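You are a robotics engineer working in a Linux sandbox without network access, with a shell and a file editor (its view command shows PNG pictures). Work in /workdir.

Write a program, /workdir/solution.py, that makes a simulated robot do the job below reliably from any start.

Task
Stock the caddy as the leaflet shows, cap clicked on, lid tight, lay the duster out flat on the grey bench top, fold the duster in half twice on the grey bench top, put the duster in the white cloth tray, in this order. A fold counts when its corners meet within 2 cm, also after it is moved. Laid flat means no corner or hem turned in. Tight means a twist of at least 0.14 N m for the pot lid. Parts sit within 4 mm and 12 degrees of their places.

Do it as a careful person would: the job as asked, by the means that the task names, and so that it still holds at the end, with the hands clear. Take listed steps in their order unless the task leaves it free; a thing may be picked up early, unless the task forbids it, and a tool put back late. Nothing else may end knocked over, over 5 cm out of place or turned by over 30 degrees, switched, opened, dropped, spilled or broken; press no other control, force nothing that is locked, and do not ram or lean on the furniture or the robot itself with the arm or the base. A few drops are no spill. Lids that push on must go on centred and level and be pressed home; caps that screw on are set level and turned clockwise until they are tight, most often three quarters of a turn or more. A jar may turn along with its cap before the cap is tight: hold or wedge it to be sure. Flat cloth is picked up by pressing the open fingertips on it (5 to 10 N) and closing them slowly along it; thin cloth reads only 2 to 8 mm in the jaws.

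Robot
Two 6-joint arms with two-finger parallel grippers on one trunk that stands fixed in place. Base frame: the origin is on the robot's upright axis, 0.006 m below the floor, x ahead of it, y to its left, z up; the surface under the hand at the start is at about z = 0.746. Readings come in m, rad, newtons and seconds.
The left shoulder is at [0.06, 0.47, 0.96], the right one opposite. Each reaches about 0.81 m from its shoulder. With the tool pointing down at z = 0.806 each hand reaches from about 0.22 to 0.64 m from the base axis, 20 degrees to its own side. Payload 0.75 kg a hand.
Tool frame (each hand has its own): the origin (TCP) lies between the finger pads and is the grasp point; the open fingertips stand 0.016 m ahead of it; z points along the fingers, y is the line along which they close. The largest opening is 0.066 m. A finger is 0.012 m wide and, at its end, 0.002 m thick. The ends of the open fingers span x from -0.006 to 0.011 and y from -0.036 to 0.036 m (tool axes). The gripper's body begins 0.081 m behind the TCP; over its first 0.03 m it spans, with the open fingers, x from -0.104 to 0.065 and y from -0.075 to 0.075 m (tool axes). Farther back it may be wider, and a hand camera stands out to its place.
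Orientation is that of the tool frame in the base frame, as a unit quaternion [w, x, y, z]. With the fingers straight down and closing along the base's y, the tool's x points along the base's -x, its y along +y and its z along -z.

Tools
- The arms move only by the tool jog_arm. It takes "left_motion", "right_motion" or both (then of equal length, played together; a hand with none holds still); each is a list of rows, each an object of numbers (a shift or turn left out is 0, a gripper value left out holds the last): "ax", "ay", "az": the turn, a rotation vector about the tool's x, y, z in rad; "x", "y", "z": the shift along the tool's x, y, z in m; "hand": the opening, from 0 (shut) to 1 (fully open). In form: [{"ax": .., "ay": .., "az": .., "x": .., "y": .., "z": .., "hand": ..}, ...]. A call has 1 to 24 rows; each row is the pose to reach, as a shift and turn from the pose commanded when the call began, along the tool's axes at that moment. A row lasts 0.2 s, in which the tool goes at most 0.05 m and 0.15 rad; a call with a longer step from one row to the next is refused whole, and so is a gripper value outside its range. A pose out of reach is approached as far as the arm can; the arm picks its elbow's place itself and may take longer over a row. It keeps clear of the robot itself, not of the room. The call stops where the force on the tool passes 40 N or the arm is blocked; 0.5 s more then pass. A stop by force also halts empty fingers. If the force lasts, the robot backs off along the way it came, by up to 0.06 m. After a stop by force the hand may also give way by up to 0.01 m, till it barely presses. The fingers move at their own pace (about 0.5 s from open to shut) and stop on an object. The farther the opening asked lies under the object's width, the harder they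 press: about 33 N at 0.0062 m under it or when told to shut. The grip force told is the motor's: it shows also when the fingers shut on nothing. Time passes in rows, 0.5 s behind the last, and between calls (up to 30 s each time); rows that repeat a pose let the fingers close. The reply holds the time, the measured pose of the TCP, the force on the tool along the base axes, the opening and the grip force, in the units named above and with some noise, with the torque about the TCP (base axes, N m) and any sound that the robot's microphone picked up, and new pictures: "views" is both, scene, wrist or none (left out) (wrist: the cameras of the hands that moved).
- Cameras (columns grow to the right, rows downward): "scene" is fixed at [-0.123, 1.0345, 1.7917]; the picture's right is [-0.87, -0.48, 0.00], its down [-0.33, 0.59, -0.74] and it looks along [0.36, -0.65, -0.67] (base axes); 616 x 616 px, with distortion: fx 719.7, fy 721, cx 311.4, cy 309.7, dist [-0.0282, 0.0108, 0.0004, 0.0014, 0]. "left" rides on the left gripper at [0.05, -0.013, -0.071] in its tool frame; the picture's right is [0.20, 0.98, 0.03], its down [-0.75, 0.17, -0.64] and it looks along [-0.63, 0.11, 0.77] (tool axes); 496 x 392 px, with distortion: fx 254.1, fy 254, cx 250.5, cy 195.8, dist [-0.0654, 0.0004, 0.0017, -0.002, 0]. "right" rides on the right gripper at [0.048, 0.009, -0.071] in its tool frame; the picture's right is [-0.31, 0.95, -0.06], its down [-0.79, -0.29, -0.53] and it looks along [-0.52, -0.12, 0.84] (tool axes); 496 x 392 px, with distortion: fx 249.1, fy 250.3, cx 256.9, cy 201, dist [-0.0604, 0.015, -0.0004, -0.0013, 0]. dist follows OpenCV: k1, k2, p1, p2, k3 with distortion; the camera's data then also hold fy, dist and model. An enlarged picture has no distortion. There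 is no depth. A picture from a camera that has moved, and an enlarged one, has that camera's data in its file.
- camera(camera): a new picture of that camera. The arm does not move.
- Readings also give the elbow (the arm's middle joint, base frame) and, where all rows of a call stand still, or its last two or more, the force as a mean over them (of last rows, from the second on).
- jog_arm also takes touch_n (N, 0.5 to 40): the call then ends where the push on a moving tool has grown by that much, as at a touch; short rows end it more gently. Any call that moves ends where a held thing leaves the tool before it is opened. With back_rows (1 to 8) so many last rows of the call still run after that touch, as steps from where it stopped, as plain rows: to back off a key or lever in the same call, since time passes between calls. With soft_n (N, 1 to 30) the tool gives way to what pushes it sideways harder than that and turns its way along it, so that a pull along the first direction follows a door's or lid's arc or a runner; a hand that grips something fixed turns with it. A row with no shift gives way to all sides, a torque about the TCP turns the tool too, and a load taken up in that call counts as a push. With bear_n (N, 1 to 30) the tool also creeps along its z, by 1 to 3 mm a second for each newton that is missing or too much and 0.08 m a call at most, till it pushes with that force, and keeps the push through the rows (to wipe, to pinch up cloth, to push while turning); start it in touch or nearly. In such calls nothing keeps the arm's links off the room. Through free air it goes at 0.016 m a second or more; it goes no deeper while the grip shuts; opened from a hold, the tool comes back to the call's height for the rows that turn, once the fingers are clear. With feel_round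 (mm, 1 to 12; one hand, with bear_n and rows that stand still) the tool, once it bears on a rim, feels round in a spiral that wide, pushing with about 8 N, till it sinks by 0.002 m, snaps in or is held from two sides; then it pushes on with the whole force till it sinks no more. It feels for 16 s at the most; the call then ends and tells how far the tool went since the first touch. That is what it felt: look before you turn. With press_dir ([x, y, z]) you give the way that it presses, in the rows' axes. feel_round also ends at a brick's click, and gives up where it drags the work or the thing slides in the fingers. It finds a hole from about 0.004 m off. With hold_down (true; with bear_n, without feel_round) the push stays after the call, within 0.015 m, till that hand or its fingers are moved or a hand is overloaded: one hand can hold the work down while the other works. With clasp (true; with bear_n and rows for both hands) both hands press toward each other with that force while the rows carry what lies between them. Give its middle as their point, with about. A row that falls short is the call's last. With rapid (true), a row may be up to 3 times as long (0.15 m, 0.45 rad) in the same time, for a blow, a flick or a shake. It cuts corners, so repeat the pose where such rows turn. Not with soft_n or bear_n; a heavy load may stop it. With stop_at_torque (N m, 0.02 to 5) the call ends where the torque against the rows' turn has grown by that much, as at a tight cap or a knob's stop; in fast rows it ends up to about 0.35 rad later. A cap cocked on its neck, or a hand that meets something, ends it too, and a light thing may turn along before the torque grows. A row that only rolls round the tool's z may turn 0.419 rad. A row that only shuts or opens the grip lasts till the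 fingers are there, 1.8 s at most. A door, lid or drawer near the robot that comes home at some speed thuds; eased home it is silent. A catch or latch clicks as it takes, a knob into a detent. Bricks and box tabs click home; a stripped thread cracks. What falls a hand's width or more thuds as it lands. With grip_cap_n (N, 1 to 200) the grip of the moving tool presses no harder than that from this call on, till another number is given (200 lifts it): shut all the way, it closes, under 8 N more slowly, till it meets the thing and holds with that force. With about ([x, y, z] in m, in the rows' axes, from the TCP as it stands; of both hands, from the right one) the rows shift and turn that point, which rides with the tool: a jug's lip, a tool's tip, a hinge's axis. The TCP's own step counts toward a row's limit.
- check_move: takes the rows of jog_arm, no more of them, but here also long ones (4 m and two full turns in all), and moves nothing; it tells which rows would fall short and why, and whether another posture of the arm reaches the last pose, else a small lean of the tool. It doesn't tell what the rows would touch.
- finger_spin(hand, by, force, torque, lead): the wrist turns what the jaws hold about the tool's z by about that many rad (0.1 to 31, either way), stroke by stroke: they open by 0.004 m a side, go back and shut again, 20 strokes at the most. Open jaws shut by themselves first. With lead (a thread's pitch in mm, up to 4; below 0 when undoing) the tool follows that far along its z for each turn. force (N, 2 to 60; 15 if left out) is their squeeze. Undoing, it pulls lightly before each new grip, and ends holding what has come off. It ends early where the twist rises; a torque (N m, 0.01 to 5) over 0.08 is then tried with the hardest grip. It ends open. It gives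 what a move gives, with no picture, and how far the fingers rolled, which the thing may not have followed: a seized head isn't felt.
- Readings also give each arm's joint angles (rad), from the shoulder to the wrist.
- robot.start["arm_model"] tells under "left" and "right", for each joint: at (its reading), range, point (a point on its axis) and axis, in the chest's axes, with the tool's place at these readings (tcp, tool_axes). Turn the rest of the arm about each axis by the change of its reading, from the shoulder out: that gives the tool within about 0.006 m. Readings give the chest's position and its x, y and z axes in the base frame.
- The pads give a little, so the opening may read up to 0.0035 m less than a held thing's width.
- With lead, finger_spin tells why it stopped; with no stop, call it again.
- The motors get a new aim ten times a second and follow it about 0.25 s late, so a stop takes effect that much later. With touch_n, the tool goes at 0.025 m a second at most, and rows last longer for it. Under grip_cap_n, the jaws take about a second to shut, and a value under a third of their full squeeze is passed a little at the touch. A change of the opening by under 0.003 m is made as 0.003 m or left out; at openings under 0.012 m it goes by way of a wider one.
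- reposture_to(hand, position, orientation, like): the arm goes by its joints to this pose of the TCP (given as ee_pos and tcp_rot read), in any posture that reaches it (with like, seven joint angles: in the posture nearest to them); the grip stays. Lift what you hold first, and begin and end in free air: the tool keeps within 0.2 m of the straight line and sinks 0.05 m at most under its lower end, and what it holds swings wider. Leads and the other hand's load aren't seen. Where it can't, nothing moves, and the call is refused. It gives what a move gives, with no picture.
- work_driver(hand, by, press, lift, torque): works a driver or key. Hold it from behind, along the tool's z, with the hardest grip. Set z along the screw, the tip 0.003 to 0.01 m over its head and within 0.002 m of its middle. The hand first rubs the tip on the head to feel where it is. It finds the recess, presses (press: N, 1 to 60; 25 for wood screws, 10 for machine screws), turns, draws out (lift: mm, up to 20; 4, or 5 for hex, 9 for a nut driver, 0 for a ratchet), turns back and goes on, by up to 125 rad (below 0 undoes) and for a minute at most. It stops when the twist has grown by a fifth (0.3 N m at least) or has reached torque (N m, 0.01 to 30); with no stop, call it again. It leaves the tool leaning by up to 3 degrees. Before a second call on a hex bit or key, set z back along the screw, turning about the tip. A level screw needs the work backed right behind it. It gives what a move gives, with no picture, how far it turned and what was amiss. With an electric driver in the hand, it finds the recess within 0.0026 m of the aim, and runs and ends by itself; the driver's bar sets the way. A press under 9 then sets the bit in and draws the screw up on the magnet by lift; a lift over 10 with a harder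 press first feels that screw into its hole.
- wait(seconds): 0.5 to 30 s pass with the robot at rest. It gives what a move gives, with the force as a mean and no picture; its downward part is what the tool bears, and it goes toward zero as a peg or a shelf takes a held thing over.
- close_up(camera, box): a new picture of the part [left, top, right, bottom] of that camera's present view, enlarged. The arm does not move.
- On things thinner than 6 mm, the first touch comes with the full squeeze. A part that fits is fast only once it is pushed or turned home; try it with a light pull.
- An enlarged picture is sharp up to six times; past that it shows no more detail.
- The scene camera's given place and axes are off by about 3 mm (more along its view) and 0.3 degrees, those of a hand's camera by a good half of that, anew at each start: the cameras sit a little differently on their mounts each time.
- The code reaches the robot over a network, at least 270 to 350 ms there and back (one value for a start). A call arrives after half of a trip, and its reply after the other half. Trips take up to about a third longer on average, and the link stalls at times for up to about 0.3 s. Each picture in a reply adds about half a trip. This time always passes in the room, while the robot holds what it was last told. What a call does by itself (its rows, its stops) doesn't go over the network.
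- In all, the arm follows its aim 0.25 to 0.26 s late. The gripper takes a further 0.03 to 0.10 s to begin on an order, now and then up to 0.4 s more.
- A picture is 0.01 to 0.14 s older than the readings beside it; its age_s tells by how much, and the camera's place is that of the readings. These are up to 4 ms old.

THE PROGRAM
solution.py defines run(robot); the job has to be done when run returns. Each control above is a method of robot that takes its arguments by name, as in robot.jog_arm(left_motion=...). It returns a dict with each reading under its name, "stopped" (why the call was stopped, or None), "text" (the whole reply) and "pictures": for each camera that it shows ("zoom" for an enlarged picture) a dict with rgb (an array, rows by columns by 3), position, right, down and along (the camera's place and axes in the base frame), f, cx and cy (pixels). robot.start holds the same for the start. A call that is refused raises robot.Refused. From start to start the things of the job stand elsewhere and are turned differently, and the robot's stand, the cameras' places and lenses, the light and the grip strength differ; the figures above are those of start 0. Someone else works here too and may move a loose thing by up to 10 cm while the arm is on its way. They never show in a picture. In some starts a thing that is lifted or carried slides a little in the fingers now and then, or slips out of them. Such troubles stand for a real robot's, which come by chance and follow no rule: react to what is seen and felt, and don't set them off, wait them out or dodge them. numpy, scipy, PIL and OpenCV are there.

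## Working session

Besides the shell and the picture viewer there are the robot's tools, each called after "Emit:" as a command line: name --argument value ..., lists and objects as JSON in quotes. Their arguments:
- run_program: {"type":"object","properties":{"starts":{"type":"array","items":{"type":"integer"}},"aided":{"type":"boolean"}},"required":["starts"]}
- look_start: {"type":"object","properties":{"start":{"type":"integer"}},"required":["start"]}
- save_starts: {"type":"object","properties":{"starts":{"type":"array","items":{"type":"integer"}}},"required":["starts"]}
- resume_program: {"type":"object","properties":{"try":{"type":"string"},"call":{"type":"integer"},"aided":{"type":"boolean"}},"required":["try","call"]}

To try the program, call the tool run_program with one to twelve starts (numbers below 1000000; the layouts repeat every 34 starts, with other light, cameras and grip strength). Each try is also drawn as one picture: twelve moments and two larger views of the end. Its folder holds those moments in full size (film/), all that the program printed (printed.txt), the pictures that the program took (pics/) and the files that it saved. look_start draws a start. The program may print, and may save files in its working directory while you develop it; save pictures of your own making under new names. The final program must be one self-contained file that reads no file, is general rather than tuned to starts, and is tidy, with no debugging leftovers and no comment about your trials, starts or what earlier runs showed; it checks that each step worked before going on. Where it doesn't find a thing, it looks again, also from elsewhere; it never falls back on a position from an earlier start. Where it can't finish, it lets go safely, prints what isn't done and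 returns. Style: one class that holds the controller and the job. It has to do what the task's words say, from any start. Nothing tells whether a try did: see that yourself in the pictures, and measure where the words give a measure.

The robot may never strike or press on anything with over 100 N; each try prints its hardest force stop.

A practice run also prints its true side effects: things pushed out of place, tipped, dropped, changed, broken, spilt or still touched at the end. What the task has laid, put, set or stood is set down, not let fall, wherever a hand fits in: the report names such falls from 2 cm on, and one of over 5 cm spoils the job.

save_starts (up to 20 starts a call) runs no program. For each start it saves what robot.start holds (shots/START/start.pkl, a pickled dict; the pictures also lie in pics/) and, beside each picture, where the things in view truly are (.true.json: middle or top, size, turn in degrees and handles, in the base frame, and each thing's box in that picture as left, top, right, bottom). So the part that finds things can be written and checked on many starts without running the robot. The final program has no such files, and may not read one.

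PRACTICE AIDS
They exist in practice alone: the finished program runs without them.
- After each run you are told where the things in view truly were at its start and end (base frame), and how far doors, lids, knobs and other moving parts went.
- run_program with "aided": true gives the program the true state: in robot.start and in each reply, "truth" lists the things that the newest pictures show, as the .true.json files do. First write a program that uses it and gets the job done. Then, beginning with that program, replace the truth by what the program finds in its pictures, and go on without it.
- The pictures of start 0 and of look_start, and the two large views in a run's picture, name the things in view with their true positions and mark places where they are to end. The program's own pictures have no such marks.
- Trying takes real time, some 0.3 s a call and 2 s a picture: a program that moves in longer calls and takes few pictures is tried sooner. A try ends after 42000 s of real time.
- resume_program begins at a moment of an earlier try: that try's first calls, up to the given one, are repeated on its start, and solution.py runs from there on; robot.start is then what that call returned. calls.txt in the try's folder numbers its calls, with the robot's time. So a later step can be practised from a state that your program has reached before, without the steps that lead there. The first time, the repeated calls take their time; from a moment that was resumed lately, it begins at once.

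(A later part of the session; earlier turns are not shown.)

```bash
cd /workdir && ls -la . src dev tmp runs && cat build.py && cat src/10_head.py
```

```text
.:
total 80
drwxr-xr-x  9 agent agent  4096 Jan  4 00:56 .
drwxr-xr-x 22 root  root   4096 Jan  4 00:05 ..
-rw-r--r--  1 agent agent   555 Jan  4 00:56 build.py
drwxr-xr-x  3 agent agent  4096 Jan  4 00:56 dev
drwxr-xr-x  2 agent agent  4096 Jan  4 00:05 pics
drwxr-xr-x  8 agent agent  4096 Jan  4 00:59 runs
drwxr-xr-x 36 agent agent  4096 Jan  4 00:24 shots
-rw-r--r--  1 agent agent 40574 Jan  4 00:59 solution.py
drwxr-xr-x  2 agent agent  4096 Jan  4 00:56 src
drwxr-xr-x  3 agent agent  4096 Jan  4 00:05 start0
drwxr-xr-x  2 agent agent  4096 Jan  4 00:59 tmp

dev:
total 64
drwxr-xr-x 3 agent agent  4096 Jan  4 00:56 .
drwxr-xr-x 9 agent agent  4096 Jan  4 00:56 ..
drwxr-xr-x 2 agent agent  4096 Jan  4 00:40 __pycache__
-rw-r--r-- 1 agent agent  2807 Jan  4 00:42 base.py
-rw-r--r-- 1 agent agent  2403 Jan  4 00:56 harness.py
-rw-r--r-- 1 agent agent 38629 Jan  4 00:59 lib.py
-rw-r--r-- 1 agent agent  1226 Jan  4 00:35 vis0.py

runs:
total 32
drwxr-xr-x 8 agent agent 4096 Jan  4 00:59 .
drwxr-xr-x 9 agent agent 4096 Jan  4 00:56 ..
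drwxr-xr-x 4 agent agent 4096 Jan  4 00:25 003_start3
drwxr-xr-x 4 agent agent 4096 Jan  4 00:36 004_start4
drwxr-xr-x 4 agent agent 4096 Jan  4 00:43 005_start1
drwxr-xr-x 4 agent agent 4096 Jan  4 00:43 005_start7
drwxr-xr-x 4 agent agent 4096 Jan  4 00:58 006_start3
drwxr-xr-x 4 agent agent 4096 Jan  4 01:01 007_start3

src:
total 52
drwxr-xr-x 2 agent agent  4096 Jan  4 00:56 .
drwxr-xr-x 9 agent agent  4096 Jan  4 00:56 ..
-rw-r--r-- 1 agent agent  7209 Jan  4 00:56 10_head.py
-rw-r--r-- 1 agent agent 11304 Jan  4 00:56 20_vision.py
-rw-r--r-- 1 agent agent  7586 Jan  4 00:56 30_control.py
-rw-r--r-- 1 agent agent   177 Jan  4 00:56 35_plan.py
-rw-r--r-- 1 agent agent  9949 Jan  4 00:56 40_look.py

tmp:
total 13572
drwxr-xr-x 2 agent agent    4096 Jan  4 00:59 .
drwxr-xr-x 9 agent agent    4096 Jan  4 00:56 ..
-rw-r--r-- 1 agent agent 2139015 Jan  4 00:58 a.png
-rw-r--r-- 1 agent agent 1418086 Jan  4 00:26 b.png
-rw-r--r-- 1 agent agent    2450 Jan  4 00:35 cad.py
-rw-r--r-- 1 agent agent    1674 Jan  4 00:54 col.py
-rw-r--r-- 1 agent agent    2273 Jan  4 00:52 kin.py
-rw-r--r-- 1 agent agent    1382 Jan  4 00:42 lag.py
-rw-r--r-- 1 agent agent 3158223 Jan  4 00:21 m0.png
-rw-r--r-- 1 agent agent 3042072 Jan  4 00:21 m1.png
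-rw-r--r-- 1 agent agent 3087396 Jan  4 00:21 m2.png
-rw-r--r-- 1 agent agent  977813 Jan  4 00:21 m3.png
-rw-r--r-- 1 agent agent     857 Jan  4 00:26 mont.py
-rw-r--r-- 1 agent agent     916 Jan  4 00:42 plot.py
-rw-r--r-- 1 agent agent    3568 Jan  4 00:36 pnp.py
-rw-r--r-- 1 agent agent    3482 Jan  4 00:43 pnp2.py
-rw-r--r-- 1 agent agent    1407 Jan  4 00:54 prof.py
-rw-r--r-- 1 agent agent     368 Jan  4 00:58 t.py
-rw-r--r-- 1 agent agent    1157 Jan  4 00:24 tab.py
-rw-r--r-- 1 agent agent    1620 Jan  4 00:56 x1.py
-rw-r--r-- 1 agent agent    1944 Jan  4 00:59 x2.py
"""Join the source parts into solution.py; with an experiment file, add the development harness."""
import sys,glob,re
parts=''.join(open(f).read() for f in sorted(glob.glob('/workdir/src/[0-9]*.py')))
if len(sys.argv)>1:
    text=parts+'\n'+open('/workdir/dev/harness.py').read()
    open('/workdir/dev/lib.py','w').write(text)
    if sys.argv[1]!='-': open('/workdir/solution.py','w').write(text+'\n'+open(sys.argv[1]).read())
else:
    open('/workdir/solution.py','w').write(''.join(l for l in parts.splitlines(True) if not l.rstrip().endswith('#D')))
"""Stock the mould care caddy, then spread, fold and put away the duster.

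All lengths are in metres and all poses are 4 x 4 matrices.  The work frame is
the base frame as the scene camera sees it; both arms are calibrated into it by
looking at the caddy, whose shape is known.
"""
import itertools

import cv2
import numpy as np
from scipy import ndimage
from scipy.optimize import least_squares

EX, EY, UP = np.eye(3)
HANDS = ("left", "right")
OTHER = {"left": "right", "right": "left"}

# The arms.  The left one counts its three rolling joints the other way round.
SENSE = {"left": -1.0, "right": 1.0}
SHOULDER = {"left": np.array([0.06, 0.47, 0.96]), "right": np.array([0.06, -0.47, 0.96])}
UPPER_ARM, FOREARM, HAND_LENGTH, ELBOW_SET = 0.30586, 0.3, 0.19975, 0.19595
JOINTS = [0, 1, 3, 4, 5, 6]
JOINT_LOW = np.array([-2.2, -1.2, 0.42, -2.85, 0.22, -2.85])
JOINT_HIGH = np.array([2.2, 1.17, 2.6, 2.85, 2.0, 2.85])
FRICTION_LAG = np.array([0.004, 0.016, 0.012, 0.006, 0.007, 0.007])
GRAVITY_LAG = np.array([0.0, 0.008, 0.008, 0.0, 0.0, 0.0])
OPENING = 0.066
TIP = 0.016

# The things.  Each has its origin in the middle of its foot and z along its axis.
BENCH_HEIGHT = 0.74
BENCH_SIZE = (1.18, 0.68)
TRAY_SIZE = (0.24, 0.19, 0.025)
REST_SIZE = (0.08, 0.13, 0.012)
LEAFLET_WIDTH = 0.42
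LEAFLET_RISE = np.array([0.0, 0.146, 0.267])
CADDY_SIZE = (0.19, 0.096, 0.03)
CADDY_FLOOR = 0.004
HOLES = {"pot": (0.058, 0.018, 0.023), "oil": (-0.005, 0.018, 0.01485),
         "can": (-0.064, 0.018, 0.01835), "stone": (0.058, -0.031, 0.00935),
         "rod": (-0.005, -0.031, 0.00785), "brush": (-0.064, -0.031, 0.00835)}
RADIUS = {"can": 0.0175, "oil": 0.014, "pot": 0.022, "cap": 0.0175, "lid": 0.0235,
          "brush": 0.007, "rod": 0.006, "stone": 0.006}
HEIGHT = {"can": 0.101, "oil": 0.1, "pot": 0.052, "cap": 0.027, "lid": 0.0125,
          "brush": 0.112, "rod": 0.11, "stone": 0.1}
# Coloured bands: radius, from, to, colour, whether the lower and the upper face have it too.
BANDS = {"can": [(0.0176, 0.025, 0.074, "green", False, False)],
         "oil": [(0.014, 0.001, 0.058, "orange", True, True)],
         "pot": [(0.017, 0.052, 0.052, "yellow", False, True)],
         "cap": [(0.0175, 0.0, 0.0265, "green", True, True)],
         "lid": [(0.0235, 0.0, 0.012, "red", True, True)]}
# Colours after white balance: hue and its tolerance in degrees, least saturation.
HUES = {"blue": (216, 26, 0.28), "green": (136, 32, 0.2), "red": (1, 22, 0.33),
        "orange": (28, 19, 0.38), "yellow": (42, 21, 0.3), "wood": (34, 24, 0.2)}


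# ---------------------------------------------------------------- geometry

def unit(v):
    v = np.asarray(v, float)
    return v / (np.linalg.norm(v, axis=-1, keepdims=True) + 1e-12)


def length(v):
    return np.linalg.norm(v, axis=-1)


def flat(v):
    return np.asarray(v) * [1.0, 1.0, 0.0]


def bearing(v):
    return np.arctan2(v[1], v[0])


def heading(angle):
    return np.stack([np.cos(angle), np.sin(angle), np.zeros_like(angle, float)], -1)


def wrap(angle):
    return (angle + np.pi) % (2 * np.pi) - np.pi


def ramp(value, start, end):
    return np.clip((value - start) / (end - start), 0.0, 1.0)


def turn(vector):
    return cv2.Rodrigues(np.array(vector, float))[0]


def turn_vector(rotation):
    axis = (rotation - rotation.T)[[2, 0, 1], [1, 2, 0]] / 2
    cosine = (np.trace(rotation) - 1) / 2
    if cosine < -0.9:
        return cv2.Rodrigues(np.array(rotation))[0].ravel()
    return unit(axis) * np.arctan2(length(axis), cosine) if length(axis) > 1e-4 else axis


def about_z(angle):
    c, s = np.cos(angle), np.sin(angle)
    return np.array([[c, -s, 0.0], [s, c, 0.0], [0.0, 0.0, 1.0]])


def about_y(angle):
    c, s = np.cos(angle), np.sin(angle)
    return np.array([[c, 0.0, s], [0.0, 1.0, 0.0], [-s, 0.0, c]])


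def swing(start, end):
    """The shortest rotation that takes one direction to another."""
    axis = np.cross(unit(start), unit(end))
    return turn(unit(axis) * np.arctan2(length(axis), unit(start) @ unit(end)))


def pose(rotation, place):
    result = np.eye(4)
    result[:3, :3], result[:3, 3] = rotation, place
    return result


def inverse(frame):
    return pose(frame[:3, :3].T, -frame[:3, 3] @ frame[:3, :3])


def carry(frame, points):
    return np.asarray(points) @ frame[:3, :3].T + frame[:3, 3]


def shifted(frame, by):
    return pose(frame[:3, :3], frame[:3, 3] + by)


def hinge(rotation, pivot):
    return pose(rotation, pivot - rotation @ pivot)


def nudge(six):
    return pose(turn(six[:3]), six[3:6])


def six_of(frame):
    return np.r_[turn_vector(frame[:3, :3]), frame[:3, 3]]


def between(start, end, part):
    return start @ nudge(part * six_of(inverse(start) @ end))


def pointing_down(yaw, lean=0.0, toward=None):
    """A tool orientation: the camera faces along yaw, the fingers lean toward a bearing."""
    side = np.cross(heading(yaw if toward is None else toward), UP)
    return turn(lean * side) @ about_z(yaw) @ np.diag([-1.0, 1.0, -1.0])


def box_corners(size):
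    """The corners of a box that stands on the origin, the upper four first, clockwise."""
    signs = [(1, 1), (1, -1), (-1, -1), (-1, 1)]
    return np.array([[x / 2, y / 2, z] for z in (1, 0) for x, y in signs]) * size


def segment_gap(points, start, end):
    along = end - start
    part = np.clip(((points - start) * along).sum(-1) / ((along ** 2).sum(-1) + 1e-12), 0, 1)
    return length(points - start - part[..., None] * along)


def arm_frames(hand, q):
    """The elbow's place and the tool's pose at these joint angles."""
    sense = SENSE[hand]
    waist = about_z(sense * q[0])
    forearm = waist @ about_y(q[1] + q[2])
    tool = forearm @ about_z(sense * q[3]) @ about_y(q[4]) @ about_z(sense * q[5])
    elbow = SHOULDER[hand] + UPPER_ARM * waist @ about_y(q[1] + ELBOW_SET)[:, 2]
    return elbow, pose(tool, elbow + FOREARM * forearm[:, 2] + HAND_LENGTH * tool[:, 2])


def forward(hand, q):
    return arm_frames(hand, q)[1]


def backward(hand, tool):
    """Joint angles for a tool pose, elbow up; out of reach the arm comes out straight."""
    sense = SENSE[hand]
    wrist = tool[:3, 3] - HAND_LENGTH * tool[:3, 2] - SHOULDER[hand]
    cosine = (wrist @ wrist - UPPER_ARM ** 2 - FOREARM ** 2) / (2 * UPPER_ARM * FOREARM)
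    bend = np.arccos(min(max(cosine, -1.0), 1.0))
    rise = (np.arctan2(np.hypot(wrist[0], wrist[1]), wrist[2])
            - np.arctan2(FOREARM * np.sin(bend), UPPER_ARM + FOREARM * np.cos(bend)))
    rest = (about_z(bearing(wrist)) @ about_y(rise + bend)).T @ tool[:3, :3]
    return np.array([sense * bearing(wrist), rise - ELBOW_SET, bend + ELBOW_SET,
                     sense * bearing(rest[:, 2]), np.arccos(min(max(rest[2, 2], -1.0), 1.0)),
                     sense * np.arctan2(rest[2, 1], -rest[2, 0])])


def point_rates(hand, q, point=(0.0, 0.0, 0.0)):
    """How a point that rides with the tool moves with each joint."""
    here = carry(forward(hand, q), point)
    return np.array([carry(forward(hand, q + 1e-5 * step), point) - here for step in np.eye(6)]).T / 1e-5


def joint_room(q):
    """How far a posture stays inside the range that the arm works well in."""
    return min((q - JOINT_LOW).min(), (JOINT_HIGH - q).min())
```

```bash
cd /workdir && cat src/20_vision.py
```

```text
# ---------------------------------------------------------------- pictures

def camera_pose(picture):
    left, _, right = np.linalg.svd(np.array([picture["right"], picture["down"], picture["along"]]).T)
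    return pose(left @ right, picture["position"])


def make_view(picture, frame, grey):
    """A picture freed of distortion and scaled so that the bench is about (1, 1, 1)."""
    lens = np.array([[picture["f"], 0, picture["cx"]],
                     [0, picture.get("fy", picture["f"]), picture["cy"]], [0, 0, 1]])
    image = np.ascontiguousarray(picture["rgb"])
    if "dist" in picture:
        image = cv2.undistort(image, lens, np.array(picture["dist"], float))
    image = cv2.GaussianBlur((image / grey).astype(np.float32), (0, 0), 0.8)
    return {"frame": frame, "eye": frame[:3, 3], "lens": lens, "image": image,
            "hsv": cv2.cvtColor(image, cv2.COLOR_RGB2HSV), "size": np.array(image.shape[1::-1])}


def project(view, points):
    seen = (np.asarray(points) - view["eye"]) @ view["frame"][:3, :3] @ view["lens"].T
    return seen[..., :2] / np.maximum(seen[..., 2:], 1e-6)


def sight_lines(view, pixels):
    pixels = np.asarray(pixels, float)
    ones = np.ones(pixels.shape[:-1] + (1,))
    return np.concatenate([pixels, ones], -1) @ np.linalg.inv(view["lens"]).T @ view["frame"][:3, :3].T


def on_level(view, pixels, height):
    lines = sight_lines(view, pixels)
    return view["eye"] + lines * (height - view["eye"][2]) / np.minimum(lines[..., 2:], -1e-3)


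def in_picture(view, pixels, margin=2):
    return ((pixels >= margin) & (pixels < view["size"] - margin)).all(-1)


def sample(image, pixels):
    """The image at a two-dimensional array of pixel positions; 0 outside of it."""
    return cv2.remap(image, np.clip(pixels, -9, 9999).astype(np.float32), None, cv2.INTER_LINEAR)


def tint(view, colour):
    """How well each pixel fits a colour, from 0 to 1."""
    if colour not in view:
        hue, saturation, value = cv2.split(view["hsv"])
        if colour == "black":
            share = ramp(value, 0.48, 0.34) * ramp(saturation * value, 0.14, 0.08)
        elif colour == "white":
            share = ramp(value, 1.05, 1.35) * ramp(saturation, 0.3, 0.18)
        elif colour == "grey":
            share = ramp(value, 0.45, 0.62) * ramp(saturation, 0.2, 0.1)
        else:
            middle, spread, least = HUES[colour]
            share = (ramp(np.abs((hue - middle + 180) % 360 - 180), spread + 4, spread - 4)
                     * ramp(saturation, least - 0.07, least + 0.07) * ramp(saturation * value, 0.03, 0.08))
            if colour == "blue":
                share = share * saturation * value
                strong = share[share > 0.15]
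                share = np.minimum(share / (np.percentile(strong, 80) if strong.size > 30 else 1.0), 1.2)
        view[colour] = share.astype(np.float32)
    return view[colour]


def level_grid(centre, half, cell):
    """Points on a level square; the first index runs along y, the second along x."""
    steps = np.arange(-round(half / cell), round(half / cell) + 1) * cell
    x, y = np.meshgrid(steps, steps)
    return np.stack([x, y, 0 * x], -1) + centre


def match_pattern(chart, grid, pattern, half, yaws):
    """For each yaw the best place of a level pattern in a chart: (score, pose), the best first."""
    local = level_grid(np.zeros(3), half, grid[0, 1, 0] - grid[0, 0, 0])
    found = []
    for yaw in yaws:
        x, y, _ = np.moveaxis(local @ about_z(yaw), -1, 0)
        weights = pattern(x, y).astype(np.float32)
        score = cv2.filter2D(chart.astype(np.float32), -1, weights / weights[weights > 0].sum(),
                             borderType=cv2.BORDER_CONSTANT)
        best = np.unravel_index(score.argmax(), score.shape)
        found.append((score[best], pose(about_z(yaw), grid[best])))
    return sorted(found, key=lambda entry: -entry[0])


def outside_box(x, y, size):
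    return np.maximum(np.abs(x) - size[0] / 2, np.abs(y) - size[1] / 2)


def caddy_pattern(x, y):
    out = outside_box(x, y, CADDY_SIZE)
    holes = np.any([np.hypot(x - a, y - b) < r for a, b, r in HOLES.values()], 0)
    return np.where(holes, -2.0, np.where(out < 0, 1.0, -0.8 * (out < 0.012)))


def line_outline(start, end, colour, step=0.002):
    parts = np.linspace(0.04, 0.96, max(2, int(length(end - start) / step)))[:, None]
    return start + parts * (end - start), np.tile(unit(end - start), (len(parts), 1)), colour


def arc_outline(centre, radius, start, end, colour, step=0.002):
    angles = np.linspace(start, end, max(4, int(abs(end - start) * radius / step)), endpoint=False)
    return centre + radius * heading(angles), heading(angles + np.sign(end - start) * np.pi / 2), colour


def caddy_outline(eye):
    """Edges are given as points, directions and the colour that the eye sees on their left."""
    top = box_corners(CADDY_SIZE)[:4]
    return ([arc_outline(np.array([x, y, CADDY_SIZE[2]]), r, 2 * np.pi, 0, "blue", 0.0025)
             for x, y, r in HOLES.values()]
            + [line_outline(top[i], top[i - 1], "blue", 0.004) for i in range(4)])


def band_outline(bands, eye):
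    """The borders of coloured bands round the z axis, as they are seen from the eye."""
    edges = []
    for radius, low, high, colour, low_face, high_face in bands:
        front = bearing(eye)
        half = np.arccos(min(1.0, radius / (np.hypot(eye[0], eye[1]) + 1e-9)))
        left, right = front - half, front + half
        wall = half > 0.1 and high > low
        if wall:
            edges.append(line_outline(radius * heading(right) + low * UP, radius * heading(right) + high * UP, colour))
            edges.append(line_outline(radius * heading(left) + high * UP, radius * heading(left) + low * UP, colour))
        if high_face and eye[2] > high:
            edges.append(arc_outline(high * UP, radius, right, (left if wall else right) + 2 * np.pi, colour))
        elif wall:
            edges.append(arc_outline(high * UP, radius, right, left, colour))
        if low_face and eye[2] < low:
            edges.append(arc_outline(low * UP, radius, left, right - 2 * np.pi, colour))
        elif wall:
            edges.append(arc_outline(low * UP, radius, left, right, colour))
    return edges


def trace_edges(view, frame, edges, reach):
    """Look across each model edge for the true one.

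    Gives the model points, the normals of the planes through the eye and the
    edges found, and a weight that is 0 where nothing was found.
    """
    local = np.vstack([edge[0] for edge in edges])
    colours = np.concatenate([[edge[2]] * len(edge[0]) for edge in edges])
    points = carry(frame, local)
    pixels = project(view, points)
    along = unit(project(view, points + 1e-4 * np.vstack([edge[1] for edge in edges]) @ frame[:3, :3].T) - pixels)
    outward = np.stack([-along[:, 1], along[:, 0]], -1)
    span = max(2.5, reach * view["lens"][0, 0] / np.median(length(points - view["eye"])))
    step = max(0.5, span / 30)
    gap = max(1, round(2.0 / step))
    count = int(span / step)
    offsets = np.arange(-count - gap, count + gap + 1) * step
    across = pixels[:, None] + offsets[:, None] * outward[:, None]
    slope = length(np.gradient(sample(view["image"], across), axis=1))[:, gap:-gap] / min(step, 1.0)
    score = np.sqrt(slope)
    for colour in set(colours) - {"any"}:
        share = sample(tint(view, colour), across[colours == colour])
        score[colours == colour] *= ramp(share[:, :-2 * gap] - share[:, 2 * gap:], 0.03, 0.5)
    offsets = offsets[gap:-gap]
    best = (score * (1 - 0.4 * (offsets / span) ** 2)).argmax(1)
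    rows = np.arange(len(best))
    near = slope * (np.abs(offsets - offsets[best][:, None]) <= max(2.5, step))
    near = np.maximum(near - 0.6 * near.max(1, keepdims=True), 1e-12)
    found = pixels + outward * ((near * offsets).sum(1) / near.sum(1))[:, None]
    weight = ramp(score[rows, best], 0.08, 0.16) * in_picture(view, found, 4)
    planes = unit(np.cross(sight_lines(view, found), sight_lines(view, found + along)))
    return local, planes, weight


def fit_pose(views, outline, start, spread, reaches, pivot=(0.0, 0.0, 0.0), noise=0.001):
    """Fit a thing's pose to its edges in some views.

    spread tells how far the pose may be from start: three turns about the pivot
    and three shifts, in the thing's own axes.  Gives the pose, for each view the
    share of the outline that was found, and the information matrix.
    """
    six, spread = np.zeros(6), np.maximum(spread, 1e-6)
    to_pivot = pose(np.eye(3), pivot)
    frame, shares, information = start, [0.0] * len(views), np.eye(6)
    for reach in reaches:
        traces = []
        for index, view in enumerate(views):
            edges = outline(carry(inverse(frame), view["eye"]))
            if edges:
                traces.append((index, view, *trace_edges(view, frame, edges, reach)))
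        for _ in range(4):
            information, pull = np.diag(spread ** -2.0), -six / spread ** 2
            for index, view, local, planes, weight in traces:
                error = ((carry(frame, local) - view["eye"]) * planes).sum(1)
                pixel = length(frame[:3, 3] - view["eye"]) / view["lens"][0, 0]
                shares[index] = np.mean((weight > 0.3) & (np.abs(error) < 0.0005 + 0.7 * pixel))
                weight = weight / (1 + (error / (0.3 * reach + 0.3 * pixel)) ** 2) ** 2 / noise ** 2
                normals = planes @ frame[:3, :3]
                rates = np.hstack([np.cross(local - pivot, normals), normals])
                information += rates.T @ (rates * weight[:, None])
                pull -= rates.T @ (weight * error)
            six = six + np.linalg.solve(information, pull)
            frame = start @ to_pivot @ nudge(six) @ inverse(to_pivot)
    return frame, np.array(shares), information


def align_caddy(view, guess):
    """The caddy's pose in a view whose own orientation may be some degrees off."""
    chart = cv2.resize(np.minimum(tint(view, "blue"), 1), None, fx=0.25, fy=0.25, interpolation=cv2.INTER_AREA)
    pixels = np.stack(np.meshgrid(np.arange(chart.shape[1]), np.arange(chart.shape[0])), -1) * 4 + 1.5
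    middle = carry(guess, CADDY_SIZE[2] * UP) - view["eye"]
    centred = hinge(swing(middle, sight_lines(view, view["size"] / 2)), view["eye"])
    lines, pad, trials = sight_lines(view, pixels), 60, []
    for roll, nearer in itertools.product(np.arange(-4, 5) * 0.045, (-0.02, 0.0, 0.02)):
        frame = centred @ hinge(turn(unit(middle) * roll), view["eye"]) @ shifted(guess, unit(middle) * nearer)
        eye, local = carry(inverse(frame), view["eye"]), lines @ frame[:3, :3]
        spots = eye + local * (CADDY_SIZE[2] - eye[2]) / np.minimum(local[..., 2:], -1e-3)
        weights = caddy_pattern(spots[..., 0], spots[..., 1]).astype(np.float32)
        _, score, _, corner = cv2.minMaxLoc(cv2.matchTemplate(np.pad(chart - 0.4, pad), weights, cv2.TM_CCORR))
        ends = sight_lines(view, [view["size"] / 2, view["size"] / 2 + 4 * (np.array(corner) - pad)])
        trials.append((score, hinge(swing(*ends), view["eye"]) @ frame))
    start = max(trials, key=lambda trial: trial[0])[1]
    return fit_pose([view], caddy_outline, start, [0.05] * 3 + [0.02] * 3,
                    (0.006, 0.004, 0.003, 0.002, 0.001, 0.0005), noise=0.0002)
```

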